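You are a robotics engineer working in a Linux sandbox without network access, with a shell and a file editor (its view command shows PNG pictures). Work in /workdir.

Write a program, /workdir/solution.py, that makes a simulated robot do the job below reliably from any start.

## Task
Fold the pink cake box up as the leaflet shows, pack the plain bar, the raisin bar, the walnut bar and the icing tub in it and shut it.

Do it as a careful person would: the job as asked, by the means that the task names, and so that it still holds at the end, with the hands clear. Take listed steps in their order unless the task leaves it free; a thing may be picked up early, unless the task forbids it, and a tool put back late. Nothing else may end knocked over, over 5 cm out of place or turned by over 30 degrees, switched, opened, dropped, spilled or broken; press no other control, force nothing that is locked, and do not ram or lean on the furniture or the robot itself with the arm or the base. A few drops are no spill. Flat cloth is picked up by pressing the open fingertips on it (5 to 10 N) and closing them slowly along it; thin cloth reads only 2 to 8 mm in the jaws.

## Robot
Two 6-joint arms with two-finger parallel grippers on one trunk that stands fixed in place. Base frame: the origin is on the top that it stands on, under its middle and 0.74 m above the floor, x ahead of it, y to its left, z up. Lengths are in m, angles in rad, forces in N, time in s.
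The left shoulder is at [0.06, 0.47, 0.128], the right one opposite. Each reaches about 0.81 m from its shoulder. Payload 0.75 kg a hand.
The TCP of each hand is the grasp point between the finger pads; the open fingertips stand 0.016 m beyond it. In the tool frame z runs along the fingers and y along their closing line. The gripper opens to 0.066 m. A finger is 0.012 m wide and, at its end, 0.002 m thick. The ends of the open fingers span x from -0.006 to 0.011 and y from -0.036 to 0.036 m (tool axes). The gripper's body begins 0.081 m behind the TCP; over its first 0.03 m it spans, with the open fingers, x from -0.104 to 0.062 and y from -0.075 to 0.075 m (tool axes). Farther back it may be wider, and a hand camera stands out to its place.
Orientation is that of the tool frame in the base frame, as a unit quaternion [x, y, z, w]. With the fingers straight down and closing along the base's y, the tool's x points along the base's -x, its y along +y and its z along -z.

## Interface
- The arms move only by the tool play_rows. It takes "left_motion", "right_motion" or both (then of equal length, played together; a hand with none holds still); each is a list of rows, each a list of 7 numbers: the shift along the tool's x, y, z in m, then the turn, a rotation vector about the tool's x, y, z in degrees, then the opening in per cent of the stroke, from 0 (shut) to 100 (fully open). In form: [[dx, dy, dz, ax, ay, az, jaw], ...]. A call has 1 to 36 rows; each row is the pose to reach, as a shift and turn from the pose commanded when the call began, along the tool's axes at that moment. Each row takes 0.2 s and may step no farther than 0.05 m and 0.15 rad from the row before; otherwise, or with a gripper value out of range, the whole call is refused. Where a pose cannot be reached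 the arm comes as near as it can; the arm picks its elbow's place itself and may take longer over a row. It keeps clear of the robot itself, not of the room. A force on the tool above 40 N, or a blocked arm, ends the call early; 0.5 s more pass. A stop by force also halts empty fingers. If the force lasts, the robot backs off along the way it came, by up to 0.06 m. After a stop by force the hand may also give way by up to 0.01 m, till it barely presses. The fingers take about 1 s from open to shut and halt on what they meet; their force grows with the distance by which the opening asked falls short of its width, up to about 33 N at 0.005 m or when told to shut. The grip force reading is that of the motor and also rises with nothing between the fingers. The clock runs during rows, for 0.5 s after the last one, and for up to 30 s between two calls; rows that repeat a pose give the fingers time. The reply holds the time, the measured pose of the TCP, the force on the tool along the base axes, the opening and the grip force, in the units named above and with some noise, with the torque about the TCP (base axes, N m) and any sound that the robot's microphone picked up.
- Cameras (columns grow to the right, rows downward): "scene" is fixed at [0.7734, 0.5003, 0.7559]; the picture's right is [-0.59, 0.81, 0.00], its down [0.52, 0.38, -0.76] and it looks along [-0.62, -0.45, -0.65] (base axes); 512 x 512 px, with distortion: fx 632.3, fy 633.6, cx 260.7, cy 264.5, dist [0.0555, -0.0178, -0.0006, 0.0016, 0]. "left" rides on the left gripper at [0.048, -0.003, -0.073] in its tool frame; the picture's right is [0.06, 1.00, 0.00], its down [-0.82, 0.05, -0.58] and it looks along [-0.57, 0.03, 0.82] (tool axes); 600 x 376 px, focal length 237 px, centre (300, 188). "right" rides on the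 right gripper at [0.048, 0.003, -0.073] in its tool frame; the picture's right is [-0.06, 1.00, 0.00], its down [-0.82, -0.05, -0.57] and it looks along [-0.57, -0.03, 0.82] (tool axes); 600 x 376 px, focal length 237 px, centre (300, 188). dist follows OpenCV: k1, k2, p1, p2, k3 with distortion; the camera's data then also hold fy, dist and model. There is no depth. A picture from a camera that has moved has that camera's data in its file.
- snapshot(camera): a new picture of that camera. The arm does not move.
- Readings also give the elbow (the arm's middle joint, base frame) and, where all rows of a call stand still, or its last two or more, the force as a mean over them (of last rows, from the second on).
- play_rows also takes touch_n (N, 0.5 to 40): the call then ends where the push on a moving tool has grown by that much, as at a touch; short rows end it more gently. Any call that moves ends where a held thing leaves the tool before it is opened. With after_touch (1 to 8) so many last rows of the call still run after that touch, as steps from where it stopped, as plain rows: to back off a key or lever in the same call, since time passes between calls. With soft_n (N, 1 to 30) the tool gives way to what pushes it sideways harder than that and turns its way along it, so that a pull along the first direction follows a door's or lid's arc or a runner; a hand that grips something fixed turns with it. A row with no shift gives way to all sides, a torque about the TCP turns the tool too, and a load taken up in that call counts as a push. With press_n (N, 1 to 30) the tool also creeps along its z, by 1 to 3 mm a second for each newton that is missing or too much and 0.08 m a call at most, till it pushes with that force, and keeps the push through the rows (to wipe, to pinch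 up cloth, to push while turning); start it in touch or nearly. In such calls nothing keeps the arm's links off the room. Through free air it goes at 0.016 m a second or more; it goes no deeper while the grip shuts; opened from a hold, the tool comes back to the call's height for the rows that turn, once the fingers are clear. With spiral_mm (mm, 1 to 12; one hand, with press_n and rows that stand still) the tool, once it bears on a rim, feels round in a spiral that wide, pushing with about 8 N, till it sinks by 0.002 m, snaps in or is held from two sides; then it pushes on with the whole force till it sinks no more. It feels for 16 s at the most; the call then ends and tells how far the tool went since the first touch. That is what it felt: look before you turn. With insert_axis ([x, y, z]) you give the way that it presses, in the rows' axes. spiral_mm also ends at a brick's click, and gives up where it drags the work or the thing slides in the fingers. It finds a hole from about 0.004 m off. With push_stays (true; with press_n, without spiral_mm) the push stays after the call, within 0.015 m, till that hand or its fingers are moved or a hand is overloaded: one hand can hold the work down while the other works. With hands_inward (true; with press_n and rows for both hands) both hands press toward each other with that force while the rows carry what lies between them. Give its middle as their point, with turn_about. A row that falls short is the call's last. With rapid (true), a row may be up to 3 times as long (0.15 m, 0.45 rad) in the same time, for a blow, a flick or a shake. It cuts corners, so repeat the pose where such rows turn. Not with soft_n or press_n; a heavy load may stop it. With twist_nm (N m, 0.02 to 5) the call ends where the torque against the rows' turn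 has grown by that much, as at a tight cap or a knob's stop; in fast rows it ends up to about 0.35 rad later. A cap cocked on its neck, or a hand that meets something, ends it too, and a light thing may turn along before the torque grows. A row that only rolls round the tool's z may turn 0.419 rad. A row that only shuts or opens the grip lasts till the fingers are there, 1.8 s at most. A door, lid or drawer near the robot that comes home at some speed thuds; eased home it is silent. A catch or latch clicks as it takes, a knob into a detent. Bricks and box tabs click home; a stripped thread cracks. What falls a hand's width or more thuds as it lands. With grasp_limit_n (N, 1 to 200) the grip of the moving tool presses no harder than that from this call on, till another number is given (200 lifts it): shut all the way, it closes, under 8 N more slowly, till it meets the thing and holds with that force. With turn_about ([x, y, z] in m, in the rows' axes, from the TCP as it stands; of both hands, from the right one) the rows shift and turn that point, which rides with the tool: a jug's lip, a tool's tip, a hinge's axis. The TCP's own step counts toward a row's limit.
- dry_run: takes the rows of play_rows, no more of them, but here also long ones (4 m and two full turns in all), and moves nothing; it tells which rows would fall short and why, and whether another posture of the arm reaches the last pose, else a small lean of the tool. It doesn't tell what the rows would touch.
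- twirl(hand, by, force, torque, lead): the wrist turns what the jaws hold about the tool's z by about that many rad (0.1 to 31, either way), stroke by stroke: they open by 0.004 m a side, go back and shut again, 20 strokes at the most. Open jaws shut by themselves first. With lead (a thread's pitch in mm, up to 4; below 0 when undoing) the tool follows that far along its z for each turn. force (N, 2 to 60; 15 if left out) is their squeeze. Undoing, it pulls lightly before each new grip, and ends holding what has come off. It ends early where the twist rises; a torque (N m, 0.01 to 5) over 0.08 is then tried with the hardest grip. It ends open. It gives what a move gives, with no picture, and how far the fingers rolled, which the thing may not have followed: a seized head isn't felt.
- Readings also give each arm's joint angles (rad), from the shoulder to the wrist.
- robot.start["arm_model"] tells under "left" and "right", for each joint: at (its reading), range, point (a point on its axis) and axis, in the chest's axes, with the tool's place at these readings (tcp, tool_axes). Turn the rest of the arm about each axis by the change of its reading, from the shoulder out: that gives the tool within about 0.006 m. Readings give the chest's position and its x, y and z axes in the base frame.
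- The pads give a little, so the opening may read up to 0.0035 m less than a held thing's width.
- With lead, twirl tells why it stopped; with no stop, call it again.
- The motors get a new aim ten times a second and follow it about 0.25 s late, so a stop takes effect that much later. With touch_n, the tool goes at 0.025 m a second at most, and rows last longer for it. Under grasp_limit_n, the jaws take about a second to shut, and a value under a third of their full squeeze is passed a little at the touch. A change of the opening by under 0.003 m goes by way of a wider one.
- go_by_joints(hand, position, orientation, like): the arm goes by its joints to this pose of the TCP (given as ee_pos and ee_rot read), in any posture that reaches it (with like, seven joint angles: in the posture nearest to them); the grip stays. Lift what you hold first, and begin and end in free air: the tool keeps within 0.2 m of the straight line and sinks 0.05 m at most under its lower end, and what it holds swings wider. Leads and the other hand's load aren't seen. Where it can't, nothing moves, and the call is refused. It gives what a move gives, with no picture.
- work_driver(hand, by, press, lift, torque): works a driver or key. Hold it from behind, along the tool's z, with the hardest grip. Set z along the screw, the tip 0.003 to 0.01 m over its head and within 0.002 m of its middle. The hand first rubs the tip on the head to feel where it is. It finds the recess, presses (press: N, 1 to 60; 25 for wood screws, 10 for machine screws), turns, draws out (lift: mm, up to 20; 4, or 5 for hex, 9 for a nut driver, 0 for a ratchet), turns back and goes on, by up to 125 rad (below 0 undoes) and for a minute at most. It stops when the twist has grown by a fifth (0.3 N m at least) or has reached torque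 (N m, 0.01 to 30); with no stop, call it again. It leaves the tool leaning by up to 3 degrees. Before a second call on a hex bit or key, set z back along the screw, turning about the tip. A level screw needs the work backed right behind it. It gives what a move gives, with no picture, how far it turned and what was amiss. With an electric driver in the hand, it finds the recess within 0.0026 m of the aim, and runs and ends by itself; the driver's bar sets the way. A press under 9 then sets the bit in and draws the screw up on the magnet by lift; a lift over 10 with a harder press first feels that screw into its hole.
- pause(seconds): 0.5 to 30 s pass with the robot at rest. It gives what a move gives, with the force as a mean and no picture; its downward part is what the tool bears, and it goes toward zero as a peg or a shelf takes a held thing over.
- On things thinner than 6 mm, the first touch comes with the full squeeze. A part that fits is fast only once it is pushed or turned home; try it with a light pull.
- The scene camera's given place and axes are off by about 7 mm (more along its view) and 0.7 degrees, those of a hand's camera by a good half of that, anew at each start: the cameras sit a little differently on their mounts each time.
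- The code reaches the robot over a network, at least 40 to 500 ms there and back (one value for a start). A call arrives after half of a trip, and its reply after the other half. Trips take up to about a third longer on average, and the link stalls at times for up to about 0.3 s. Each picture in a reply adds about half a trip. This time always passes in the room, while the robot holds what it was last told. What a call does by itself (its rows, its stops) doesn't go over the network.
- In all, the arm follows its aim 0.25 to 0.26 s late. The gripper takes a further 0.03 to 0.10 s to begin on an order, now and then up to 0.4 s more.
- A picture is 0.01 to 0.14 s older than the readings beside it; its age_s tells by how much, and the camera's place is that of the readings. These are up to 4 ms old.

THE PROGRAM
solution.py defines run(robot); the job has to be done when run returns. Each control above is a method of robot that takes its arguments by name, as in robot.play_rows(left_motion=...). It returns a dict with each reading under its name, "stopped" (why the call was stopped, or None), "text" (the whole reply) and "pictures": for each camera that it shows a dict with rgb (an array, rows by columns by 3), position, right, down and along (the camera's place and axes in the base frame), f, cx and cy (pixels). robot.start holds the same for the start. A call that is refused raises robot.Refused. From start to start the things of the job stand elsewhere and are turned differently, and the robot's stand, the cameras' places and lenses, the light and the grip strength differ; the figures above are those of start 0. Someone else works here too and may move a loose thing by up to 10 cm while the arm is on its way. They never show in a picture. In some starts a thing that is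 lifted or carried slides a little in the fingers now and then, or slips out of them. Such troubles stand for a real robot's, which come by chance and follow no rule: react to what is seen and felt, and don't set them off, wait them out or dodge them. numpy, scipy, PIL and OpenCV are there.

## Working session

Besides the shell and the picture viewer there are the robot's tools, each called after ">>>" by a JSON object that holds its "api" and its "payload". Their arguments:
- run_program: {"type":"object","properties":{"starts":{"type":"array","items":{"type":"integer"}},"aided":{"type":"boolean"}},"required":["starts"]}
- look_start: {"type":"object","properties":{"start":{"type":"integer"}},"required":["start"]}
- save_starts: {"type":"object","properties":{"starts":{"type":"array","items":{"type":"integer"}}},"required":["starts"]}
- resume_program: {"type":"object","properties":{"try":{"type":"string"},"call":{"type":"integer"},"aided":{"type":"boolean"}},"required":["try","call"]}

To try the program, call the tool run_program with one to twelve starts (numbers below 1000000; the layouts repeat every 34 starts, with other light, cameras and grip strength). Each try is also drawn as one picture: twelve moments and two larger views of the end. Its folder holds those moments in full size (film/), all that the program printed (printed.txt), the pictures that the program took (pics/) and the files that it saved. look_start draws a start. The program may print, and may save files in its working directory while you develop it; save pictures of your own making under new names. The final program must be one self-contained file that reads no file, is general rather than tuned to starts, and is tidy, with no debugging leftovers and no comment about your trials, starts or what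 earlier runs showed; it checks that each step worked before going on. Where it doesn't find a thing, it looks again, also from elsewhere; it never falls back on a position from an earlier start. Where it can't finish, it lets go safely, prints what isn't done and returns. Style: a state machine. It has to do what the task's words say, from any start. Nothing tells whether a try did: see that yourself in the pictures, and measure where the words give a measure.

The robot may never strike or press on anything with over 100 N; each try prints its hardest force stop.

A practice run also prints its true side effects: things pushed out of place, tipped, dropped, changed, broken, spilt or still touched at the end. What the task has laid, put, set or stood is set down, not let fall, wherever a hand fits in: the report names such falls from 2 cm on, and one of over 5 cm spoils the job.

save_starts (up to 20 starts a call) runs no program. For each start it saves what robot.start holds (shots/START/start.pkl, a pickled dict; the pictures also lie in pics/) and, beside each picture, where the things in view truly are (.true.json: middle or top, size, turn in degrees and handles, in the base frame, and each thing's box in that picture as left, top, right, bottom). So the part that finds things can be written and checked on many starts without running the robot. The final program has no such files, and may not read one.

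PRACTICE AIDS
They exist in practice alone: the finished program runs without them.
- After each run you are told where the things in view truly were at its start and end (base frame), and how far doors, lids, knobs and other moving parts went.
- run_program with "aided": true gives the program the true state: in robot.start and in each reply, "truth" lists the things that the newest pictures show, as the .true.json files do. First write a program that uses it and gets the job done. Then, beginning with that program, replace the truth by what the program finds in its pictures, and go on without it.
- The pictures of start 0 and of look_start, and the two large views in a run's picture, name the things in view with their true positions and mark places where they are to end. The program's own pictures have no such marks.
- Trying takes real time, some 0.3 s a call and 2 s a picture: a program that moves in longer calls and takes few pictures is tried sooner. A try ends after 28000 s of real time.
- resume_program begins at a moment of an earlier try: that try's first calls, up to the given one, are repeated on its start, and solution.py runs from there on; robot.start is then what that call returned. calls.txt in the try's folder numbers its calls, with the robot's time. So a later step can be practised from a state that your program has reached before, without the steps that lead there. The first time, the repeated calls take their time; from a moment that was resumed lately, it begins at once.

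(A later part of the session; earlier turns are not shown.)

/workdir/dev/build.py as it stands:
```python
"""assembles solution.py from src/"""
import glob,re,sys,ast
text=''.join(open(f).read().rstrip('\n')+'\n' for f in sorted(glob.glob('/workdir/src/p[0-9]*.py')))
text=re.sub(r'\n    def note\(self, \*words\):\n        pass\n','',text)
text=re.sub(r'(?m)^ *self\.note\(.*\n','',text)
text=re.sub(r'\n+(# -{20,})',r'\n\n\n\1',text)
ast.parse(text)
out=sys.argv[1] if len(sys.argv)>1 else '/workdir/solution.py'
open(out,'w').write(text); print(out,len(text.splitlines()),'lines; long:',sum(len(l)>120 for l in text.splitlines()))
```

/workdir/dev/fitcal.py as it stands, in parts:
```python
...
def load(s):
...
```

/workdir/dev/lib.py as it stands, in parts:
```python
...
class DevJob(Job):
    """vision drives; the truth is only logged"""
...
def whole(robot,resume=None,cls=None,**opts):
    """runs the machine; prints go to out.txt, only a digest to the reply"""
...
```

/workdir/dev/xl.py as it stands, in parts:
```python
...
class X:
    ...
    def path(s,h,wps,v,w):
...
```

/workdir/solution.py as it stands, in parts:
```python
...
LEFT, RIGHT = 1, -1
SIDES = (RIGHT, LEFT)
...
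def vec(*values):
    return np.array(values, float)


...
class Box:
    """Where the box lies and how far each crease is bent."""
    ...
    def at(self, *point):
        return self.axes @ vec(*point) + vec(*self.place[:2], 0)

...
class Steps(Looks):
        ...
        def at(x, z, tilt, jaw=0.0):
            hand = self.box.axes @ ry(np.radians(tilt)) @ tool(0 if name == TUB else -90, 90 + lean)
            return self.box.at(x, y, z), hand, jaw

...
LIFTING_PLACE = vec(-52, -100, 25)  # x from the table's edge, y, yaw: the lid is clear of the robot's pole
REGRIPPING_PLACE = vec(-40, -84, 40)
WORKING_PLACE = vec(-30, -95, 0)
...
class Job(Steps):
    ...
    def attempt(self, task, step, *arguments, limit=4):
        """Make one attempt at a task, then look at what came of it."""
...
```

```bash
cd /workdir/dev; export OMP_NUM_THREADS=1; cat > t_spots.py <<'E'
from lib import *
rng=np.random.default_rng(0); C=Counter()
def both(start,goal,edge,flat):
    def free(side,x,y):
        return all(e[0]<edge-15 and np.hypot(*e[:2])>140 and np.hypot(e[0]-60,e[1]-470*side)>240 for e in[Box(*q).at(x,y*side,0) for q in(start,goal)])
    o=[(x,y) for y in range(142,20,-12) for x in((-6,45,-45) if flat else(10,-6))]
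    old={s:next((xy for xy in o if free(s,*xy)),(-6,20)) for s in SIDES}
    if not flat: o+=[(x,y) for y in range(142,20,-12) for x in(-22,-38)]
    L,R=([xy for xy in o if free(s,*xy)] for s in(LEFT,RIGHT))
    return old,next(({RIGHT:r,LEFT:l} for r in R for l in L if l[1]+r[1]>160),{RIGHT:(-38,0)})
for run in sorted(glob.glob('/workdir/runs/0[45]*/log.pkl')):
    try:
        L=pickle.load(open(run,'rb')); edge=[e[7][3] for e in L if len(e)>7 and e[7] and e[7][3]][-1]; p=[e[4][0] for e in L if e[4]][0]
    except Exception: continue
    if L[0][0]>1: continue
    lay=int(run.split('start')[1].split('/')[0])%34; C[lay]+=1
    for a,b,f in((p,LIFTING_PLACE+(edge,0,0),True),(LIFTING_PLACE+(edge,0,0),WORKING_PLACE+(edge,0,0),False),(LIFTING_PLACE+(edge,0,0),REGRIPPING_PLACE+(edge,0,0),False)):
        o,n=both(a,b,edge,f)
        if o!=n: print(lay,a,edge,o,n)
print(len(C),'layouts compared')
E
python t_spots.py | tail; cat > forced2.py <<'E'
import sys,os
sys.path.insert(0,'/workdir/dev')
from lib import *
class J(DevJob):
    def state_ears(s):
        if not s.attempts['misplace']:
            s.attempt('misplace',s.drag,vec(s.edge-6,-60,0)); return None
        return DevJob.state_ears(s)
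    def state_side_walls(s): return 'done'
def run(robot):
    whole(robot,cls=J,budget=1400)
E
cd ..; cp dev/forced2.py solution.py
```

```text
34 layouts compared
```

>>> {"api": "run_program", "payload": {"starts": [1166,1163], "aided": true}}

```text
start 1166: the program ran to its end; ended at 746 s after 298 calls; force stops 1, the hardest at 41 N; side effects: none; picture: runs/062_start1166/film.png
truly, at the start (base frame, m): pink cake box middle [0.156, -0.143, 0.001], turned 97.0 degrees; plain bar middle [0.21, 0.226, 0.02], turned 71.0 degrees; pink cake box inside top [0.152, -0.144, 0.002], turned 97.0 degrees; raisin bar middle [0.148, 0.264, 0.02], turned 63.0 degrees; walnut bar middle [0.076, 0.28, 0.02], turned 72.0 degrees; icing tub middle [0.014, 0.31, 0.021], turned 68.0 degrees; pink cake box left front ear middle [0.257, -0.252, 0.001], turned to -0.0 degrees (shut 90.0, open 0.0); pink cake box left inner wall middle [0.177, -0.327, 0.001], turned to 0.0 degrees (shut 90.0, open 0.0); pink cake box left wall top middle [0.174, -0.297, 0.001], turned to 0.0 degrees (shut 90.0, open 0.0); pink cake box left outer wall middle [0.17, -0.267, 0.001], turned to 0.0 degrees (shut 90.0, open 0.0); small cutting board middle [0.114, 0.27, 0.005], turned 68.0 degrees; pink cake box left back ear middle [0.082, -0.273, 0.001], turned to 0.0 degrees (shut 90.0, open 0.0); pink cake box front wall middle [0.244, -0.133, 0.001], turned to 0.0 degrees (shut 90.0, open 0.0)
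truly, at the end (base frame, m): pink cake box middle [0.28, -0.091, 0.001], turned 91.0 degrees; plain bar middle [0.21, 0.226, 0.02], turned 71.0 degrees; pink cake box inside top [0.276, -0.091, 0.002], turned 91.0 degrees; raisin bar middle [0.148, 0.264, 0.02], turned 63.0 degrees; walnut bar middle [0.076, 0.28, 0.02], turned 72.0 degrees; icing tub middle [0.014, 0.31, 0.021], turned 68.0 degrees
truly, parts that move: pink cake box left front ear turns from 90 (shut) to 0 (open) degrees: -0 at the start, -27.7 to 152.6 on the way, 86.4 at the end; pink cake box left inner wall turns from 90 (shut) to 0 (open) degrees: 0 at the start, -0.1 to 0 on the way, -0.1 at the end; pink cake box left wall top turns from 90 (shut) to 0 (open) degrees: 0 at the start, 0 to 1.1 on the way, 0.8 at the end; pink cake box left outer wall turns from 90 (shut) to 0 (open) degrees: 0 at the start, -0.3 to 0.1 on the way, 0.1 at the end; pink cake box left back ear turns from 90 (shut) to 0 (open) degrees: 0 at the start, -56.1 to 150.8 on the way, 87.8 at the end; pink cake box front wall turns from 90 (shut) to 0 (open) degrees: 0 at the start, -0.6 to 149 on the way, 87.4 at the end; pink cake box back wall turns from 90 (shut) to 0 (open) degrees: -0 at the start, -1 to 158.2 on the way, 85.7 at the end; pink cake box right front ear turns from 90 (shut) to 0 (open) degrees: -0 at the start, -27.7 to 156.2 on the way, 88.2 at the end
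END done {'line the box up for the back wall': 2, 'line the box up for the front wall': 2} t=746 real 1085s

start 1163: the program ran to its end; ended at 652 s after 267 calls; force stops 0; side effects: none; picture: runs/062_start1163/film.png
truly, at the start (base frame, m): pink cake box middle [0.229, -0.129, 0.001], turned 77.0 degrees; plain bar middle [0.249, 0.244, 0.02], turned 80.0 degrees; pink cake box inside top [0.225, -0.128, 0.002], turned 77.0 degrees; raisin bar middle [0.182, 0.272, 0.02], turned 72.0 degrees; walnut bar middle [0.109, 0.276, 0.02], turned 81.0 degrees; icing tub middle [0.043, 0.297, 0.021], turned 77.0 degrees; pink cake box left front ear middle [0.287, -0.266, 0.001], turned to -0.0 degrees (shut 90.0, open 0.0); pink cake box left inner wall middle [0.187, -0.309, 0.001], turned to 0.0 degrees (shut 90.0, open 0.0); pink cake box left wall top middle [0.194, -0.28, 0.001], turned to 0.0 degrees (shut 90.0, open 0.0); pink cake box left outer wall middle [0.201, -0.25, 0.001], turned to 0.0 degrees (shut 90.0, open 0.0); small cutting board middle [0.148, 0.272, 0.005], turned 77.0 degrees; pink cake box front wall middle [0.316, -0.149, 0.001], turned to 0.0 degrees (shut 90.0, open 0.0); pink cake box left back ear middle [0.116, -0.226, 0.001], turned to 0.0 degrees (shut 90.0, open 0.0)
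truly, at the end (base frame, m): pink cake box middle [0.329, -0.095, 0.001], turned 88.0 degrees; plain bar middle [0.249, 0.244, 0.02], turned 80.0 degrees; pink cake box inside top [0.325, -0.095, 0.002], turned 88.0 degrees; raisin bar middle [0.182, 0.272, 0.02], turned 72.0 degrees; walnut bar middle [0.109, 0.276, 0.02], turned 81.0 degrees; icing tub middle [0.043, 0.297, 0.021], turned 77.0 degrees; pink cake box left inner wall middle [0.324, -0.281, 0.002], turned to -0.1 degrees (shut 90.0, open 0.0)
truly, parts that move: pink cake box left front ear turns from 90 (shut) to 0 (open) degrees: -0 at the start, -26.3 to 155.4 on the way, 88.8 at the end; pink cake box left inner wall turns from 90 (shut) to 0 (open) degrees: 0 at the start, -0.1 to 0 on the way, -0.1 at the end; pink cake box left wall top turns from 90 (shut) to 0 (open) degrees: 0 at the start, 0 to 1.4 on the way, 0.7 at the end; pink cake box left outer wall turns from 90 (shut) to 0 (open) degrees: 0 at the start, -0.6 to 0.2 on the way, 0.1 at the end; pink cake box front wall turns from 90 (shut) to 0 (open) degrees: 0 at the start, -0.8 to 148.4 on the way, 87.9 at the end; pink cake box left back ear turns from 90 (shut) to 0 (open) degrees: 0 at the start, -55.6 to 151.6 on the way, 88.5 at the end; pink cake box back wall turns from 90 (shut) to 0 (open) degrees: -0 at the start, -1.1 to 158.5 on the way, 83.3 at the end; pink cake box lid turns from 90 (shut) to 0 (open) degrees: 0 at the start, -83.4 to 4.4 on the way, -44.3 at the end
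END done {} t=651 real 1010s
```

```bash
cd /workdir; cp dev/solution_059.py solution.py; for s in 1166 1163; do echo "#### $s"; grep -v "seen\|glance" runs/062_start$s/out.txt | cut -c1-170 | sed -n '/fold the front wall/,$p'; done
```

```text
#### 1166
== fold the front wall 1 t=468 [181]  box[279. -95.  -1.] fe-=-13 be-=-30 front=89 back=83 fe+=-13 be+=-34 wing-=11 lid=-47
== misplace 1 t=518 [200]  box[302. -56.   0.] fe-=-13 be-=-29 fe+=-13 be+=-36 wing-=11
== line the box up for the ears 1 t=566 [218]  box[278. -90.   0.] fe-=-13 be-=-29 fe+=-13 be+=-30 wing-=11
== fold the right ears 1 t=656 [258]  box[280. -93.   0.] fe-=86 be-=88 front=88 back=84 fe+=-13 be+=-30 wing-=12 lid=-50
== fold the left ears 1 t=746 [298]  box[280. -91.   1.] fe-=86 be-=88 fe+=88 be+=86 wing-=11 lid=-46
The box is folded, packed and shut.
MARK 298 end
#### 1163
== fold the front wall 1 t=378 [150]  box[326. -96.  -1.] fe-=-12 front=89 be-=-30 back=84 lid=-44 wing-=11 fe+=-12 be+=-36
== misplace 1 t=426 [168]  box[348. -63.   1.] fe-=-12 be-=-30 wing-=11 fe+=-12 be+=-36
== line the box up for the ears 1 t=477 [188]  box[323. -95.   0.] fe-=-12 be-=-30 wing-=11 fe+=-12 be+=-32
== fold the right ears 1 t=565 [228]  box[325. -97.  -1.] fe-=89 front=87 be-=89 back=83 lid=-50 wing-=11 fe+=-12 be+=-33
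== fold the left ears 1 t=651 [267]  box[329. -95.  -2.] fe-=89 be-=88 lid=-44 wing-=11 fe+=89 be+=86
The box is folded, packed and shut.
MARK 267 end
```

```bash
cd /workdir; grep -B2 -A2 STOP runs/062_start1166/out.txt | cut -c1-170; python dev/build.py; cp solution.py dev/solution_063.py; grep -c "open(\|truth\|/workdir\|self.note" solution.py; diff dev/solution_059.py solution.py
```

```text
gauge [ 3.1 -4.8 -0.8] edge 307.5
MARK 37 surveyed
  STOP[48] stopped in row 3 (right hand): the force on the tool passed its limit at 41 N (the readings are from after the
Trying to line the box up for the back wall: stopped in row 3 (right hand): the force on the tool passed its limit at 41 N (the readings are from after the stop); the com
== line the box up for the back wall 1 t=129 [57]  box[ 156. -141.    6.] 
/workdir/solution.py 1746 lines; long: 0
0
1185a1186
> HANDS_APART = 160  # between the fingertips of steep hands, whose cameras lean toward each other
1200,1201c1201,1202
<         """Slide the blank to a place with a fingertip on each side wall."""
<         start, arms = self.box.place, list(self.arms.values())
---
>         """Slide the blank to a place with a fingertip on each side, or with one if the table has no room for two."""
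>         start = self.box.place
1210,1211c1211,1216
<         options = [(x, y) for y in range(142, 20, -12) for x in ((-6, 45, -45) if flat else (10, -6))]
<         spots = {side: next((xy for xy in options if free(side, *xy)), (-6, 20)) for side in SIDES}
---
>         lanes = [(-6, 45, -45)] if flat else [(10, -6), (-22, -38)]
>         options = [(x, y) for lane in lanes for y in range(142, 20, -12) for x in lane]
>         lefts, rights = ([xy for xy in options if free(side, *xy)] for side in (LEFT, RIGHT))
>         spots = next(({RIGHT: right, LEFT: left} for right in rights for left in lefts
>                       if left[1] + right[1] > HANDS_APART), {RIGHT: (-38, 0)})
>         arms = [self.arms[side] for side in spots]
1219c1224
<         for side in SIDES:
---
>         for side in spots:
1233c1238
<         for side in SIDES:
---
>         for side in spots:
```

>>> {"api": "run_program", "payload": {"starts": [1190,1191,1192,1193,1194,1195,1196,1197,1198,1199,1200,1201]}}

```text
start 1190: the program ran to its end; ended at 1189 s after 539 calls; force stops 0; side effects: none; picture: runs/063_start1190/film.png
truly, at the start (base frame, m): pink cake box middle [0.171, -0.036, 0.001], turned 120.0 degrees; plain bar middle [0.255, 0.303, 0.02], turned 97.0 degrees; pink cake box inside top [0.168, -0.038, 0.002], turned 120.0 degrees; raisin bar middle [0.183, 0.31, 0.02], turned 89.0 degrees; walnut bar middle [0.112, 0.293, 0.02], turned 98.0 degrees; icing tub middle [0.042, 0.294, 0.021], turned 94.0 degrees; small cutting board middle [0.15, 0.301, 0.005], turned 94.0 degrees; pink cake box left inner wall middle [0.264, -0.197, 0.001], turned to 0.0 degrees (shut 90.0, open 0.0); pink cake box left wall top middle [0.249, -0.171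, 0.001], turned to 0.0 degrees (shut 90.0, open 0.0); pink cake box left outer wall middle [0.233, -0.144, 0.001], turned to 0.0 degrees (shut 90.0, open 0.0); pink cake box left back ear middle [0.155, -0.185, 0.001], turned to 0.0 degrees (shut 90.0, open 0.0); pink cake box left front ear middle [0.308, -0.097, 0.001], turned to -0.0 degrees (shut 90.0, open 0.0)
truly, at the end (base frame, m): small cutting board middle [0.15, 0.301, 0.005], turned 94.0 degrees
truly, parts that move: pink cake box left inner wall turns from 90 (shut) to 0 (open) degrees: 0 at the start, 0 to 106.8 on the way, 90.4 at the end; pink cake box left wall top turns from 90 (shut) to 0 (open) degrees: 0 at the start, 0 to 103.6 on the way, 88.9 at the end; pink cake box left outer wall turns from 90 (shut) to 0 (open) degrees: 0 at the start, -0.3 to 90.5 on the way, 89.5 at the end; pink cake box left back ear turns from 90 (shut) to 0 (open) degrees: 0 at the start, -49.3 to 153.5 on the way, 89.5 at the end; pink cake box left front ear turns from 90 (shut) to 0 (open) degrees: -0 at the start, -27.7 to 159.3 on the way, 89.5 at the end; pink cake box back wall turns from 90 (shut) to 0 (open) degrees: -0 at the start, -1.1 to 157 on the way, 86.7 at the end; pink cake box left lid wing turns from 90 (shut) to 0 (open) degrees: 0 at the start, 0 to 156.6 on the way, 91 at the end; pink cake box front wall turns from 90 (shut) to 0 (open) degrees: 0 at the start, -0.8 to 150.2 on the way, 87.9 at the end
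The box is folded, packed and shut.

start 1191: the program ran to its end; ended at 1208 s after 562 calls; force stops 0; side effects: none; picture: runs/063_start1191/film.png
truly, at the start (base frame, m): pink cake box middle [0.206, -0.042, 0.001], turned 68.0 degrees; plain bar middle [0.257, 0.269, 0.02], turned 87.0 degrees; pink cake box inside top [0.202, -0.04, 0.002], turned 68.0 degrees; raisin bar middle [0.187, 0.289, 0.02], turned 79.0 degrees; walnut bar middle [0.114, 0.284, 0.02], turned 88.0 degrees; icing tub middle [0.046, 0.296, 0.021], turned 84.0 degrees; small cutting board middle [0.153, 0.285, 0.005], turned 84.0 degrees; pink cake box left front ear middle [0.241, -0.186, 0.001], turned to -0.0 degrees (shut 90.0, open 0.0); pink cake box right inner wall middle [0.277, 0.13, 0.001], turned to 0.0 degrees (shut 90.0, open 0.0); pink cake box right wall top middle [0.265, 0.102, 0.001], turned to 0.0 degrees (shut 90.0, open 0.0); pink cake box left inner wall middle [0.135, -0.213, 0.001], turned to 0.0 degrees (shut 90.0, open 0.0); pink cake box right outer wall middle [0.254, 0.074, 0.001], turned to 0.0 degrees (shut 90.0, open 0.0); pink cake box right back ear middle [0.171, 0.103, 0.001], turned to 0.0 degrees (shut 90.0, open 0.0); pink cake box left wall top middle [0.147, -0.185, 0.001], turned to 0.0 degrees (shut 90.0, open 0.0); pink cake box left outer wall middle [0.158, -0.157, 0.001], turned to 0.0 degrees (shut 90.0, open 0.0); pink cake box right front ear middle [0.333, 0.036, 0.001], turned to -0.0 degrees (shut 90.0, open 0.0)
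truly, at the end (base frame, m): small cutting board middle [0.153, 0.285, 0.005], turned 84.0 degrees
truly, parts that move: pink cake box left front ear turns from 90 (shut) to 0 (open) degrees: -0 at the start, -25.9 to 156.5 on the way, 89.5 at the end; pink cake box right inner wall turns from 90 (shut) to 0 (open) degrees: 0 at the start, 0 to 106.4 on the way, 89.9 at the end; pink cake box right wall top turns from 90 (shut) to 0 (open) degrees: 0 at the start, 0 to 102.9 on the way, 89.3 at the end; pink cake box left inner wall turns from 90 (shut) to 0 (open) degrees: 0 at the start, 0 to 106 on the way, 86.1 at the end; pink cake box right outer wall turns from 90 (shut) to 0 (open) degrees: 0 at the start, -0.1 to 90.4 on the way, 89.5 at the end; pink cake box right back ear turns from 90 (shut) to 0 (open) degrees: 0 at the start, -67.5 to 145.6 on the way, 89.5 at the end; pink cake box left wall top turns from 90 (shut) to 0 (open) degrees: 0 at the start, 0 to 103.8 on the way, 93.2 at the end; pink cake box left outer wall turns from 90 (shut) to 0 (open) degrees: 0 at the start, -0.1 to 90.4 on the way, 89.5 at the end
The box is folded, packed and shut.

start 1192: the program ran to its end; ended at 1103 s after 525 calls; force stops 0; side effects: none; picture: runs/063_start1192/film.png
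truly, at the start (base frame, m): pink cake box middle [0.237, -0.065, 0.001], turned 86.0 degrees; plain bar middle [0.228, 0.25, 0.02], turned 87.0 degrees; pink cake box inside top [0.233, -0.064, 0.002], turned 86.0 degrees; raisin bar middle [0.158, 0.269, 0.02], turned 79.0 degrees; walnut bar middle [0.085, 0.265, 0.02], turned 88.0 degrees; icing tub middle [0.017, 0.277, 0.021], turned 84.0 degrees; pink cake box left inner wall middle [0.223, -0.25, 0.001], turned to 0.0 degrees (shut 90.0, open 0.0); pink cake box left front ear middle [0.316, -0.191, 0.001], turned to -0.0 degrees (shut 90.0, open 0.0); pink cake box left wall top middle [0.226, -0.219, 0.001], turned to 0.0 degrees (shut 90.0, open 0.0); pink cake box left outer wall middle [0.228, -0.189, 0.001], turned to 0.0 degrees (shut 90.0, open 0.0); small cutting board middle [0.124, 0.266, 0.005], turned 84.0 degrees; pink cake box left back ear middle [0.14, -0.178, 0.001], turned to 0.0 degrees (shut 90.0, open 0.0)
truly, at the end (base frame, m): 
truly, parts that move: pink cake box left inner wall turns from 90 (shut) to 0 (open) degrees: 0 at the start, 0 to 107.2 on the way, 91.1 at the end; pink cake box left front ear turns from 90 (shut) to 0 (open) degrees: -0 at the start, -33.4 to 154.1 on the way, 89.5 at the end; pink cake box left wall top turns from 90 (shut) to 0 (open) degrees: 0 at the start, 0 to 103.2 on the way, 88.1 at the end; pink cake box left outer wall turns from 90 (shut) to 0 (open) degrees: 0 at the start, -0.5 to 90.5 on the way, 89.5 at the end; pink cake box left back ear turns from 90 (shut) to 0 (open) degrees: 0 at the start, -49.8 to 151.6 on the way, 89.5 at the end; pink cake box back wall turns from 90 (shut) to 0 (open) degrees: -0 at the start, -1.1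 to 158.3 on the way, 86.6 at the end; pink cake box front wall turns from 90 (shut) to 0 (open) degrees: 0 at the start, -0.7 to 151.3 on the way, 88.2 at the end; pink cake box left lid wing turns from 90 (shut) to 0 (open) degrees: 0 at the start, 0 to 157.6 on the way, 92.8 at the end
The box is folded, packed and shut.

start 1193: the program ran to its end; ended at 1324 s after 553 calls; force stops 0; side effects: none; picture: runs/063_start1193/film.png
truly, at the start (base frame, m): pink cake box middle [0.204, -0.044, 0.001], turned 71.0 degrees; plain bar middle [0.258, 0.271, 0.02], turned 85.0 degrees; pink cake box inside top [0.2, -0.043, 0.002], turned 71.0 degrees; raisin bar middle [0.188, 0.294, 0.02], turned 77.0 degrees; walnut bar middle [0.115, 0.292, 0.02], turned 86.0 degrees; icing tub middle [0.048, 0.307, 0.021], turned 82.0 degrees; pink cake box left front ear middle [0.248, -0.187, 0.001], turned to -0.0 degrees (shut 90.0, open 0.0); small cutting board middle [0.155, 0.292, 0.005], turned 82.0 degrees; pink cake box left inner wall middle [0.144, -0.22, 0.001], turned to 0.0 degrees (shut 90.0, open 0.0); pink cake box left wall top middle [0.154, -0.191, 0.001], turned to 0.0 degrees (shut 90.0, open 0.0); pink cake box left outer wall middle [0.164, -0.162, 0.001], turned to 0.0 degrees (shut 90.0, open 0.0); pink cake box right inner wall middle [0.264, 0.131, 0.001], turned to 0.0 degrees (shut 90.0, open 0.0)
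truly, at the end (base frame, m): small cutting board middle [0.155, 0.292, 0.005], turned 82.0 degrees
truly, parts that move: pink cake box left front ear turns from 90 (shut) to 0 (open) degrees: -0 at the start, -19.6 to 155.6 on the way, 89.5 at the end; pink cake box left inner wall turns from 90 (shut) to 0 (open) degrees: 0 at the start, 0 to 106.7 on the way, 91.1 at the end; pink cake box left wall top turns from 90 (shut) to 0 (open) degrees: 0 at the start, -0.1 to 102.7 on the way, 88.2 at the end; pink cake box left outer wall turns from 90 (shut) to 0 (open) degrees: 0 at the start, -0.3 to 90.6 on the way, 89.5 at the end; pink cake box right inner wall turns from 90 (shut) to 0 (open) degrees: 0 at the start, 0 to 105.6 on the way, 89.7 at the end; pink cake box front wall turns from 90 (shut) to 0 (open) degrees: 0 at the start, -0.9 to 146 on the way, 86.4 at the end; pink cake box left back ear turns from 90 (shut) to 0 (open) degrees: 0 at the start, -49.6 to 149.6 on the way, 89.5 at the end; pink cake box back wall turns from 90 (shut) to 0 (open) degrees: -0 at the start, -1.2 to 158.3 on the way, 86.6 at the end
The box is folded, packed and shut.

start 1194: the program ran to its end; ended at 1245 s after 552 calls; force stops 0; side effects: none; picture: runs/063_start1194/film.png
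truly, at the start (base frame, m): pink cake box middle [0.184, -0.081, 0.001], turned 71.0 degrees; plain bar middle [0.242, 0.265, 0.02], turned 99.0 degrees; pink cake box inside top [0.18, -0.08, 0.002], turned 71.0 degrees; raisin bar middle [0.169, 0.269, 0.02], turned 91.0 degrees; walnut bar middle [0.099, 0.249, 0.02], turned 100.0 degrees; icing tub middle [0.03, 0.246, 0.021], turned 96.0 degrees; pink cake box right front ear middle [0.306, 0.005, 0.001], turned to -0.0 degrees (shut 90.0, open 0.0); pink cake box right outer wall middle [0.223, 0.037, 0.001], turned to 0.0 degrees (shut 90.0, open 0.0); pink cake box right wall top middle [0.233, 0.066, 0.001], turned to 0.0 degrees (shut 90.0, open 0.0); pink cake box right inner wall middle [0.243, 0.095, 0.001], turned to 0.0 degrees (shut 90.0, open 0.0); pink cake box front wall middle [0.268, -0.11, 0.001], turned to 0.0 degrees (shut 90.0, open 0.0); pink cake box right back ear middle [0.139, 0.061, 0.001], turned to 0.0 degrees (shut 90.0, open 0.0); pink cake box back wall middle [0.099, -0.053, 0.001], turned to -0.0 degrees (shut 90.0, open 0.0); pink cake box left front ear middle [0.229, -0.224, 0.001], turned to -0.0 degrees (shut 90.0, open 0.0); pink cake box right lid wing middle [0.048, 0.079, 0.001], turned to 0.0 degrees (shut 90.0, open 0.0); pink cake box left outer wall middle [0.144, -0.199, 0.001], turned to 0.0 degrees (shut 90.0, open 0.0)
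truly, at the end (base frame, m): 
truly, parts that move: pink cake box right front ear turns from 90 (shut) to 0 (open) degrees: -0 at the start, -20.2 to 156.3 on the way, 89.5 at the end; pink cake box right outer wall turns from 90 (shut) to 0 (open) degrees: 0 at the start, -0.2 to 90.4 on the way, 89.5 at the end; pink cake box right wall top turns from 90 (shut) to 0 (open) degrees: 0 at the start, 0 to 88.8 on the way, 88.2 at the end; pink cake box right inner wall turns from 90 (shut) to 0 (open) degrees: 0 at the start, -0.1 to 105.2 on the way, 91.1 at the end; pink cake box front wall turns from 90 (shut) to 0 (open) degrees: 0 at the start, -0.3 to 146.3 on the way, 86.1 at the end; pink cake box right back ear turns from 90 (shut) to 0 (open) degrees: 0 at the start, -62.2 to 151.5 on the way, 89.5 at the end; pink cake box back wall turns from 90 (shut) to 0 (open) degrees: -0 at the start, -1 to 158.3 on the way, 86.8 at the end; pink cake box left front ear turns from 90 (shut) to 0 (open) degrees: -0 at the start, -20.2 to 155.9 on the way, 89.5 at the end
The box is folded, packed and shut.

start 1195: the program ran to its end; ended at 1333 s after 588 calls; force stops 0; side effects: none; picture: runs/063_start1195/film.png
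truly, at the start (base frame, m): pink cake box middle [0.189, -0.084, 0.001], turned 108.0 degrees; plain bar middle [0.208, 0.3, 0.02], turned 93.0 degrees; pink cake box inside top [0.185, -0.086, 0.002], turned 108.0 degrees; raisin bar middle [0.136, 0.312, 0.02], turned 85.0 degrees; walnut bar middle [0.064, 0.3, 0.02], turned 94.0 degrees; icing tub middle [-0.005, 0.306, 0.021], turned 90.0 degrees; pink cake box left inner wall middle [0.246, -0.261, 0.001], turned to 0.0 degrees (shut 90.0, open 0.0); pink cake box left wall top middle [0.237, -0.232, 0.001], turned to 0.0 degrees (shut 90.0, open 0.0); small cutting board middle [0.103, 0.305, 0.005], turned 90.0 degrees; pink cake box left front ear middle [0.31, -0.172, 0.001], turned to -0.0 degrees (shut 90.0, open 0.0); pink cake box left outer wall middle [0.227, -0.203, 0.001], turned to 0.0 degrees (shut 90.0, open 0.0); pink cake box left back ear middle [0.142, -0.226, 0.001], turned to 0.0 degrees (shut 90.0, open 0.0)
truly, at the end (base frame, m): 
truly, parts that move: pink cake box left inner wall turns from 90 (shut) to 0 (open) degrees: 0 at the start, 0 to 106.1 on the way, 91.4 at the end; pink cake box left wall top turns from 90 (shut) to 0 (open) degrees: 0 at the start, 0 to 103.7 on the way, 87.9 at the end; pink cake box left front ear turns from 90 (shut) to 0 (open) degrees: -0 at the start, -27.7 to 155.9 on the way, 89.5 at the end; pink cake box left outer wall turns from 90 (shut) to 0 (open) degrees: 0 at the start, -0.3 to 90.5 on the way, 89.5 at the end; pink cake box left back ear turns from 90 (shut) to 0 (open) degrees: 0 at the start, -51.5 to 152.9 on the way, 89.5 at the end; pink cake box back wall turns from 90 (shut) to 0 (open) degrees: -0 at the start, -1.1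 to 158.5 on the way, 86.9 at the end; pink cake box front wall turns from 90 (shut) to 0 (open) degrees: 0 at the start, -0.8 to 149.2 on the way, 87.8 at the end; pink cake box left lid wing turns from 90 (shut) to 0 (open) degrees: 0 at the start, 0 to 157.1 on the way, 92.6 at the end
The box is folded, packed and shut.

start 1196: the program ran to its end; ended at 1252 s after 608 calls; force stops 0; side effects: none; picture: runs/063_start1196/film.png
truly, at the start (base frame, m): pink cake box middle [0.185, -0.14, 0.001], turned 107.0 degrees; plain bar middle [0.232, 0.295, 0.02], turned 94.0 degrees; pink cake box inside top [0.181, -0.141, 0.002], turned 107.0 degrees; raisin bar middle [0.16, 0.305, 0.02], turned 86.0 degrees; walnut bar middle [0.088, 0.292, 0.02], turned 95.0 degrees; icing tub middle [0.019, 0.295, 0.021], turned 91.0 degrees; pink cake box left inner wall middle [0.239, -0.318, 0.001], turned to 0.0 degrees (shut 90.0, open 0.0); pink cake box left wall top middle [0.23, -0.289, 0.001], turned to 0.0 degrees (shut 90.0, open 0.0); pink cake box left front ear middle [0.304, -0.23, 0.001], turned to -0.0 degrees (shut 90.0, open 0.0); pink cake box left outer wall middle [0.221, -0.259, 0.001], turned to 0.0 degrees (shut 90.0, open 0.0); small cutting board middle [0.127, 0.298, 0.005], turned 91.0 degrees; pink cake box left back ear middle [0.136, -0.281, 0.001], turned to 0.0 degrees (shut 90.0, open 0.0); pink cake box front wall middle [0.27, -0.114, 0.001], turned to 0.0 degrees (shut 90.0, open 0.0); pink cake box left lid wing middle [0.045, -0.297, 0.001], turned to 0.0 degrees (shut 90.0, open 0.0)
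truly, at the end (base frame, m): 
truly, parts that move: pink cake box left inner wall turns from 90 (shut) to 0 (open) degrees: 0 at the start, 0 to 105.4 on the way, 91 at the end; pink cake box left wall top turns from 90 (shut) to 0 (open) degrees: 0 at the start, 0 to 103.1 on the way, 88.3 at the end; pink cake box left front ear turns from 90 (shut) to 0 (open) degrees: -0 at the start, -35.5 to 156.9 on the way, 89.5 at the end; pink cake box left outer wall turns from 90 (shut) to 0 (open) degrees: 0 at the start, -0.4 to 90.5 on the way, 89.5 at the end; pink cake box left back ear turns from 90 (shut) to 0 (open) degrees: 0 at the start, -47.7 to 152.8 on the way, 89.5 at the end; pink cake box front wall turns from 90 (shut) to 0 (open) degrees: 0 at the start, -0.6 to 151.7 on the way, 88 at the end; pink cake box left lid wing turns from 90 (shut) to 0 (open) degrees: 0 at the start, -1 to 158 on the way, 92.1 at the end; pink cake box back wall turns from 90 (shut) to 0 (open) degrees: -0 at the start, -1.2 to 157 on the way, 86.5 at the end
Trying to pack the raisin bar: stopped in row 10 (left hand): the held thing left the tool; the commanded pose is now the measured one
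The box is folded, packed and shut.

start 1197: the program ran to its end; ended at 1118 s after 545 calls; force stops 0; side effects: none; picture: runs/063_start1197/film.png
truly, at the start (base frame, m): pink cake box middle [0.229, -0.129, 0.001], turned 77.0 degrees; plain bar middle [0.249, 0.244, 0.02], turned 80.0 degrees; pink cake box inside top [0.225, -0.128, 0.002], turned 77.0 degrees; raisin bar middle [0.182, 0.272, 0.02], turned 72.0 degrees; walnut bar middle [0.109, 0.276, 0.02], turned 81.0 degrees; icing tub middle [0.043, 0.297, 0.021], turned 77.0 degrees; pink cake box left front ear middle [0.287, -0.266, 0.001], turned to -0.0 degrees (shut 90.0, open 0.0); pink cake box left inner wall middle [0.187, -0.309, 0.001], turned to 0.0 degrees (shut 90.0, open 0.0); pink cake box left wall top middle [0.194, -0.28, 0.001], turned to 0.0 degrees (shut 90.0, open 0.0); small cutting board middle [0.148, 0.272, 0.005], turned 77.0 degrees; pink cake box left outer wall middle [0.201, -0.25, 0.001], turned to 0.0 degrees (shut 90.0, open 0.0); pink cake box front wall middle [0.316, -0.149, 0.001], turned to 0.0 degrees (shut 90.0, open 0.0); pink cake box right inner wall middle [0.271, 0.052, 0.001], turned to 0.0 degrees (shut 90.0, open 0.0); pink cake box left back ear middle [0.116, -0.226, 0.001], turned to 0.0 degrees (shut 90.0, open 0.0); pink cake box right wall top middle [0.264, 0.023, 0.001], turned to 0.0 degrees (shut 90.0, open 0.0)
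truly, at the end (base frame, m): 
truly, parts that move: pink cake box left front ear turns from 90 (shut) to 0 (open) degrees: -0 at the start, -29.6 to 156.4 on the way, 89.5 at the end; pink cake box left inner wall turns from 90 (shut) to 0 (open) degrees: 0 at the start, 0 to 106.2 on the way, 91.6 at the end; pink cake box left wall top turns from 90 (shut) to 0 (open) degrees: 0 at the start, 0 to 102 on the way, 87.7 at the end; pink cake box left outer wall turns from 90 (shut) to 0 (open) degrees: 0 at the start, -0.2 to 90.5 on the way, 89.5 at the end; pink cake box front wall turns from 90 (shut) to 0 (open) degrees: 0 at the start, -0.7 to 150.6 on the way, 88.8 at the end; pink cake box right inner wall turns from 90 (shut) to 0 (open) degrees: 0 at the start, 0 to 104.4 on the way, 88.8 at the end; pink cake box left back ear turns from 90 (shut) to 0 (open) degrees: 0 at the start, -44.8 to 153.2 on the way, 89.5 at the end; pink cake box right wall top turns from 90 (shut) to 0 (open) degrees: 0 at the start, 0 to 103.9 on the way, 90.4 at the end
The box is folded, packed and shut.

start 1198: the program ran to its end; ended at 1523 s after 676 calls; force stops 8, the hardest at 60 N; side effects: none; picture: runs/063_start1198/film.png
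truly, at the start (base frame, m): pink cake box middle [0.171, -0.114, 0.001], turned 82.0 degrees; plain bar middle [0.224, 0.305, 0.02], turned 109.0 degrees; pink cake box inside top [0.167, -0.114, 0.002], turned 82.0 degrees; raisin bar middle [0.151, 0.297, 0.02], turned 101.0 degrees; walnut bar middle [0.085, 0.266, 0.02], turned 110.0 degrees; icing tub middle [0.017, 0.252, 0.021], turned 106.0 degrees; small cutting board middle [0.121, 0.281, 0.005], turned 106.0 degrees; pink cake box left front ear middle [0.241, -0.246, 0.001], turned to -0.0 degrees (shut 90.0, open 0.0); pink cake box left inner wall middle [0.144, -0.298, 0.001], turned to 0.0 degrees (shut 90.0, open 0.0); pink cake box left wall top middle [0.149, -0.268, 0.001], turned to 0.0 degrees (shut 90.0, open 0.0); pink cake box left outer wall middle [0.153, -0.237, 0.001], turned to 0.0 degrees (shut 90.0, open 0.0); pink cake box right inner wall middle [0.197, 0.07, 0.001], turned to 0.0 degrees (shut 90.0, open 0.0); pink cake box front wall middle [0.259, -0.127, 0.001], turned to 0.0 degrees (shut 90.0, open 0.0); pink cake box right wall top middle [0.193, 0.039, 0.001], turned to 0.0 degrees (shut 90.0, open 0.0)
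truly, at the end (base frame, m): pink cake box middle [0.255, -0.224, 0.062], turned 72.0 degrees; plain bar middle [0.226, -0.253, 0.022], turned 67.0 degrees; pink cake box inside top [0.254, -0.223, 0.058], turned 72.0 degrees; walnut bar middle [0.287, -0.016, 0.01], turned 144.0 degrees; icing tub middle [0.017, 0.252, 0.021], turned 106.0 degrees; pink cake box left outer wall middle [0.198, -0.307, 0.062], turned to 89.5 degrees (shut 90.0, open 0.0); pink cake box left inner wall middle [0.2, -0.302, 0.062], turned to 88.7 degrees (shut 90.0, open 0.0); pink cake box left wall top middle [0.172, -0.296, 0.062], turned to 90.6 degrees (shut 90.0, open 0.0); pink cake box front wall middle [0.228, -0.215, 0.122], turned to 91.3 degrees (shut 90.0, open 0.0)
truly, parts that move: pink cake box left front ear turns from 90 (shut) to 0 (open) degrees: -0 at the start, -28 to 152.6 on the way, 89.6 at the end; pink cake box left inner wall turns from 90 (shut) to 0 (open) degrees: 0 at the start, 0 to 107 on the way, 88.7 at the end; pink cake box left wall top turns from 90 (shut) to 0 (open) degrees: 0 at the start, 0 to 103.8 on the way, 90.6 at the end; pink cake box left outer wall turns from 90 (shut) to 0 (open) degrees: 0 at the start, -0.1 to 90.4 on the way, 89.5 at the end; pink cake box right inner wall turns from 90 (shut) to 0 (open) degrees: 0 at the start, 0 to 106 on the way, 90.3 at the end; pink cake box front wall turns from 90 (shut) to 0 (open) degrees: 0 at the start, -0.9 to 150.2 on the way, 91.3 at the end; pink cake box right wall top turns from 90 (shut) to 0 (open) degrees: 0 at the start, 0 to 101.1 on the way, 88.5 at the end; pink cake box left back ear turns from 90 (shut) to 0 (open) degrees: 0 at the start, -53.2 to 155.3 on the way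, 89.5 at the end
Trying to stand the walls up: stopped in row 2 (right hand): the force on the tool passed its limit at 58 N (the readings are from after the stop); the commanded pose is now the measured one
Trying to stand the walls up: stopped in row 8 (right hand): the force on the tool passed its limit at 47 N (the readings are from after the stop); the commanded pose is now the measured one
Trying to stand the walls up: stopped in row 2 (right hand): the force on the tool passed its limit at 60 N (the readings are from after the stop); the commanded pose is now the measured one
Trying to line the box up for the side walls: stopped in row 6 (right hand): the force on the tool passed its limit at 60 N (the readings are from after the stop); the commanded pose is now the measured one
Trying to line the box up for the side walls: stopped in row 24 (right hand): the force on the tool passed its limit at 41 N (the readings are from after the stop); the commanded pose is now the measured one
Trying to latch the right wall: stopped in row 3 (right hand): the force on the tool passed its limit at 52 N (the readings are from after the stop); the commanded pose is now the measured one
Trying to slide the tray to the things: stopped in row 5 (left hand): the force on the tool passed its limit at 49 N (the readings are from after the stop); the commanded pose is now the measured one
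Trying to roll the right wall: the left hand does not get to its place
Trying to roll the left wall: stopped in row 3 (right hand): the force on the tool passed its limit at 56 N (the readings are from after the stop); the commanded pose is now the measured one
Trying to latch the left wall: a pose is out of reach
Trying to latch the left wall: a pose is out of reach
Trying to latch the left wall: a pose is out of reach
Trying to slide the tray to the things: a pose is out of reach
Trying to slide the tray to the things: a pose is out of reach
Trying to slide the tray to the things: a pose is out of reach
Trying to slide the tray to the things: a pose is out of reach
Trying to slide the tray to the things: a pose is out of reach
Trying to slide the tray to the things: a pose is out of reach
Giving up: could not slide the tray to the things. Not done: packing, shutting.

start 1199: the program ran to its end; ended at 1446 s after 649 calls; force stops 2, the hardest at 59 N; side effects: none; picture: runs/063_start1199/film.png
truly, at the start (base frame, m): pink cake box middle [0.242, -0.075, 0.001], turned 73.0 degrees; plain bar middle [0.269, 0.298, 0.02], turned 89.0 degrees; pink cake box inside top [0.238, -0.074, 0.002], turned 73.0 degrees; raisin bar middle [0.198, 0.315, 0.02], turned 81.0 degrees; walnut bar middle [0.125, 0.308, 0.02], turned 90.0 degrees; icing tub middle [0.057, 0.318, 0.021], turned 86.0 degrees; pink cake box right outer wall middle [0.278, 0.044, 0.001], turned to 0.0 degrees (shut 90.0, open 0.0); pink cake box right wall top middle [0.287, 0.073, 0.001], turned to 0.0 degrees (shut 90.0, open 0.0); pink cake box right front ear middle [0.361, 0.014, 0.001], turned to -0.0 degrees (shut 90.0, open 0.0); pink cake box right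 inner wall middle [0.296, 0.102, 0.001], turned to 0.0 degrees (shut 90.0, open 0.0); pink cake box right back ear middle [0.193, 0.066, 0.001], turned to 0.0 degrees (shut 90.0, open 0.0); pink cake box front wall middle [0.327, -0.101, 0.001], turned to 0.0 degrees (shut 90.0, open 0.0); pink cake box back wall middle [0.156, -0.049, 0.001], turned to -0.0 degrees (shut 90.0, open 0.0); pink cake box right lid wing middle [0.102, 0.082, 0.001], turned to 0.0 degrees (shut 90.0, open 0.0); pink cake box lid middle [0.072, -0.023, 0.001], turned to 0.0 degrees (shut 90.0, open 0.0); pink cake box left outer wall middle [0.205, -0.194, 0.001], turned to 0.0 degrees (shut 90.0, open 0.0)
truly, at the end (base frame, m): walnut bar middle [0.264, -0.033, 0.012], turned 86.0 degrees; small cutting board middle [0.165, 0.31, 0.005], turned 86.0 degrees
truly, parts that move: pink cake box right outer wall turns from 90 (shut) to 0 (open) degrees: 0 at the start, -0.1 to 90.4 on the way, 89.5 at the end; pink cake box right wall top turns from 90 (shut) to 0 (open) degrees: 0 at the start, 0 to 103.5 on the way, 89.5 at the end; pink cake box right front ear turns from 90 (shut) to 0 (open) degrees: -0 at the start, -27.7 to 156.8 on the way, 89.5 at the end; pink cake box right inner wall turns from 90 (shut) to 0 (open) degrees: 0 at the start, 0 to 105.4 on the way, 89.9 at the end; pink cake box right back ear turns from 90 (shut) to 0 (open) degrees: 0 at the start, -62.8 to 149 on the way, 89.6 at the end; pink cake box front wall turns from 90 (shut) to 0 (open) degrees: 0 at the start, -0.8 to 150 on the way, 85.9 at the end; pink cake box back wall turns from 90 (shut) to 0 (open) degrees: -0 at the start, -1 to 158.5 on the way, 90.7 at the end; pink cake box right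 lid wing turns from 90 (shut) to 0 (open) degrees: 0 at the start, -14.1 to 157.8 on the way, 88.6 at the end
Trying to pack the walnut bar: the left hand does not get to its place
Trying to slide the tray to the things: stopped in row 6 (left hand): the force on the tool passed its limit at 59 N (the readings are from after the stop); the commanded pose is now the measured one
Trying to slide the tray to the things: stopped in row 5 (left hand): the force on the tool passed its limit at 46 N (the readings are from after the stop); the commanded pose is now the measured one
Trying to pack the walnut bar: stopped in row 15 (left hand): the held thing left the tool; the commanded pose is now the measured one
The box is folded, packed and shut.

start 1200: the program ran to its end; ended at 1411 s after 547 calls; force stops 1, the hardest at 40 N; side effects: none; picture: runs/063_start1200/film.png
truly, at the start (base frame, m): pink cake box middle [0.156, -0.143, 0.001], turned 97.0 degrees; plain bar middle [0.21, 0.226, 0.02], turned 71.0 degrees; pink cake box inside top [0.152, -0.144, 0.002], turned 97.0 degrees; raisin bar middle [0.148, 0.264, 0.02], turned 63.0 degrees; walnut bar middle [0.076, 0.28, 0.02], turned 72.0 degrees; icing tub middle [0.014, 0.31, 0.021], turned 68.0 degrees; pink cake box left front ear middle [0.257, -0.252, 0.001], turned to -0.0 degrees (shut 90.0, open 0.0); pink cake box left inner wall middle [0.177, -0.327, 0.001], turned to 0.0 degrees (shut 90.0, open 0.0); small cutting board middle [0.114, 0.27, 0.005], turned 68.0 degrees; pink cake box left wall top middle [0.174, -0.297, 0.001], turned to 0.0 degrees (shut 90.0, open 0.0); pink cake box left outer wall middle [0.17, -0.267, 0.001], turned to 0.0 degrees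 (shut 90.0, open 0.0); pink cake box left back ear middle [0.082, -0.273, 0.001], turned to 0.0 degrees (shut 90.0, open 0.0); pink cake box front wall middle [0.244, -0.133, 0.001], turned to 0.0 degrees (shut 90.0, open 0.0)
truly, at the end (base frame, m): 
truly, parts that move: pink cake box left front ear turns from 90 (shut) to 0 (open) degrees: -0 at the start, -32.6 to 154.3 on the way, 89.5 at the end; pink cake box left inner wall turns from 90 (shut) to 0 (open) degrees: 0 at the start, 0 to 103.9 on the way, 84.8 at the end; pink cake box left wall top turns from 90 (shut) to 0 (open) degrees: 0 at the start, 0 to 103.7 on the way, 94.4 at the end; pink cake box left outer wall turns from 90 (shut) to 0 (open) degrees: 0 at the start, -0.1 to 90.5 on the way, 89.5 at the end; pink cake box left back ear turns from 90 (shut) to 0 (open) degrees: 0 at the start, -55.5 to 148.2 on the way, 89.5 at the end; pink cake box front wall turns from 90 (shut) to 0 (open) degrees: 0 at the start, -0.4 to 151.2 on the way, 87.8 at the end; pink cake box back wall turns from 90 (shut) to 0 (open) degrees: -0 at the start, -1 to 158.6 on the way, 86.7 at the end; pink cake box right front ear turns from 90 (shut) to 0 (open) degrees: -0 at the start, -32.6 to 153 on the way, 89.5 at the end
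Trying to line the box up for the back wall: stopped in row 4 (right hand): the force on the tool passed its limit at 40 N (the readings are from after the stop); the commanded pose is now the measured one
The box is folded, packed and shut.

start 1201: the program ran to its end; ended at 1379 s after 560 calls; force stops 0; side effects: none; picture: runs/063_start1201/film.png
truly, at the start (base frame, m): pink cake box middle [0.197, -0.042, 0.001], turned 105.0 degrees; plain bar middle [0.277, 0.281, 0.02], turned 89.0 degrees; pink cake box inside top [0.193, -0.043, 0.002], turned 105.0 degrees; raisin bar middle [0.206, 0.298, 0.02], turned 81.0 degrees; walnut bar middle [0.133, 0.291, 0.02], turned 90.0 degrees; icing tub middle [0.065, 0.301, 0.021], turned 86.0 degrees; small cutting board middle [0.172, 0.293, 0.005], turned 86.0 degrees; pink cake box left inner wall middle [0.244, -0.222, 0.001], turned to 0.0 degrees (shut 90.0, open 0.0); pink cake box left wall top middle [0.236, -0.193, 0.001], turned to 0.0 degrees (shut 90.0, open 0.0); pink cake box left front ear middle [0.312, -0.137, 0.001], turned to -0.0 degrees (shut 90.0, open 0.0); pink cake box left outer wall middle [0.228, -0.163, 0.001], turned to 0.0 degrees (shut 90.0, open 0.0); pink cake box left back ear middle [0.142, -0.181, 0.001], turned to 0.0 degrees (shut 90.0, open 0.0); pink cake box right front ear middle [0.251, 0.096, 0.001], turned to -0.0 degrees (shut 90.0, open 0.0); pink cake box right inner wall middle [0.149, 0.137, 0.001], turned to 0.0 degrees (shut 90.0, open 0.0)
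truly, at the end (base frame, m): small cutting board middle [0.172, 0.293, 0.005], turned 86.0 degrees
truly, parts that move: pink cake box left inner wall turns from 90 (shut) to 0 (open) degrees: 0 at the start, -0.1 to 105.7 on the way, 91.2 at the end; pink cake box left wall top turns from 90 (shut) to 0 (open) degrees: 0 at the start, 0 to 103.7 on the way, 88.1 at the end; pink cake box left front ear turns from 90 (shut) to 0 (open) degrees: -0 at the start, -27.7 to 154.8 on the way, 89.5 at the end; pink cake box left outer wall turns from 90 (shut) to 0 (open) degrees: 0 at the start, -0.5 to 90.5 on the way, 89.5 at the end; pink cake box left back ear turns from 90 (shut) to 0 (open) degrees: 0 at the start, -50.3 to 152.9 on the way, 89.5 at the end; pink cake box right front ear turns from 90 (shut) to 0 (open) degrees: -0 at the start, -27.7 to 153.2 on the way, 89.5 at the end; pink cake box right inner wall turns from 90 (shut) to 0 (open) degrees: 0 at the start, 0 to 105.6 on the way, 90.9 at the end; pink cake box back wall turns from 90 (shut) to 0 (open) degrees: -0 at the start, -1.2 to 157 on the way, 86.8 at the end
The box is folded, packed and shut.
```

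```bash
cd /workdir; export OMP_NUM_THREADS=1; python dev/ends.py 063
```

```text
(no output)
```

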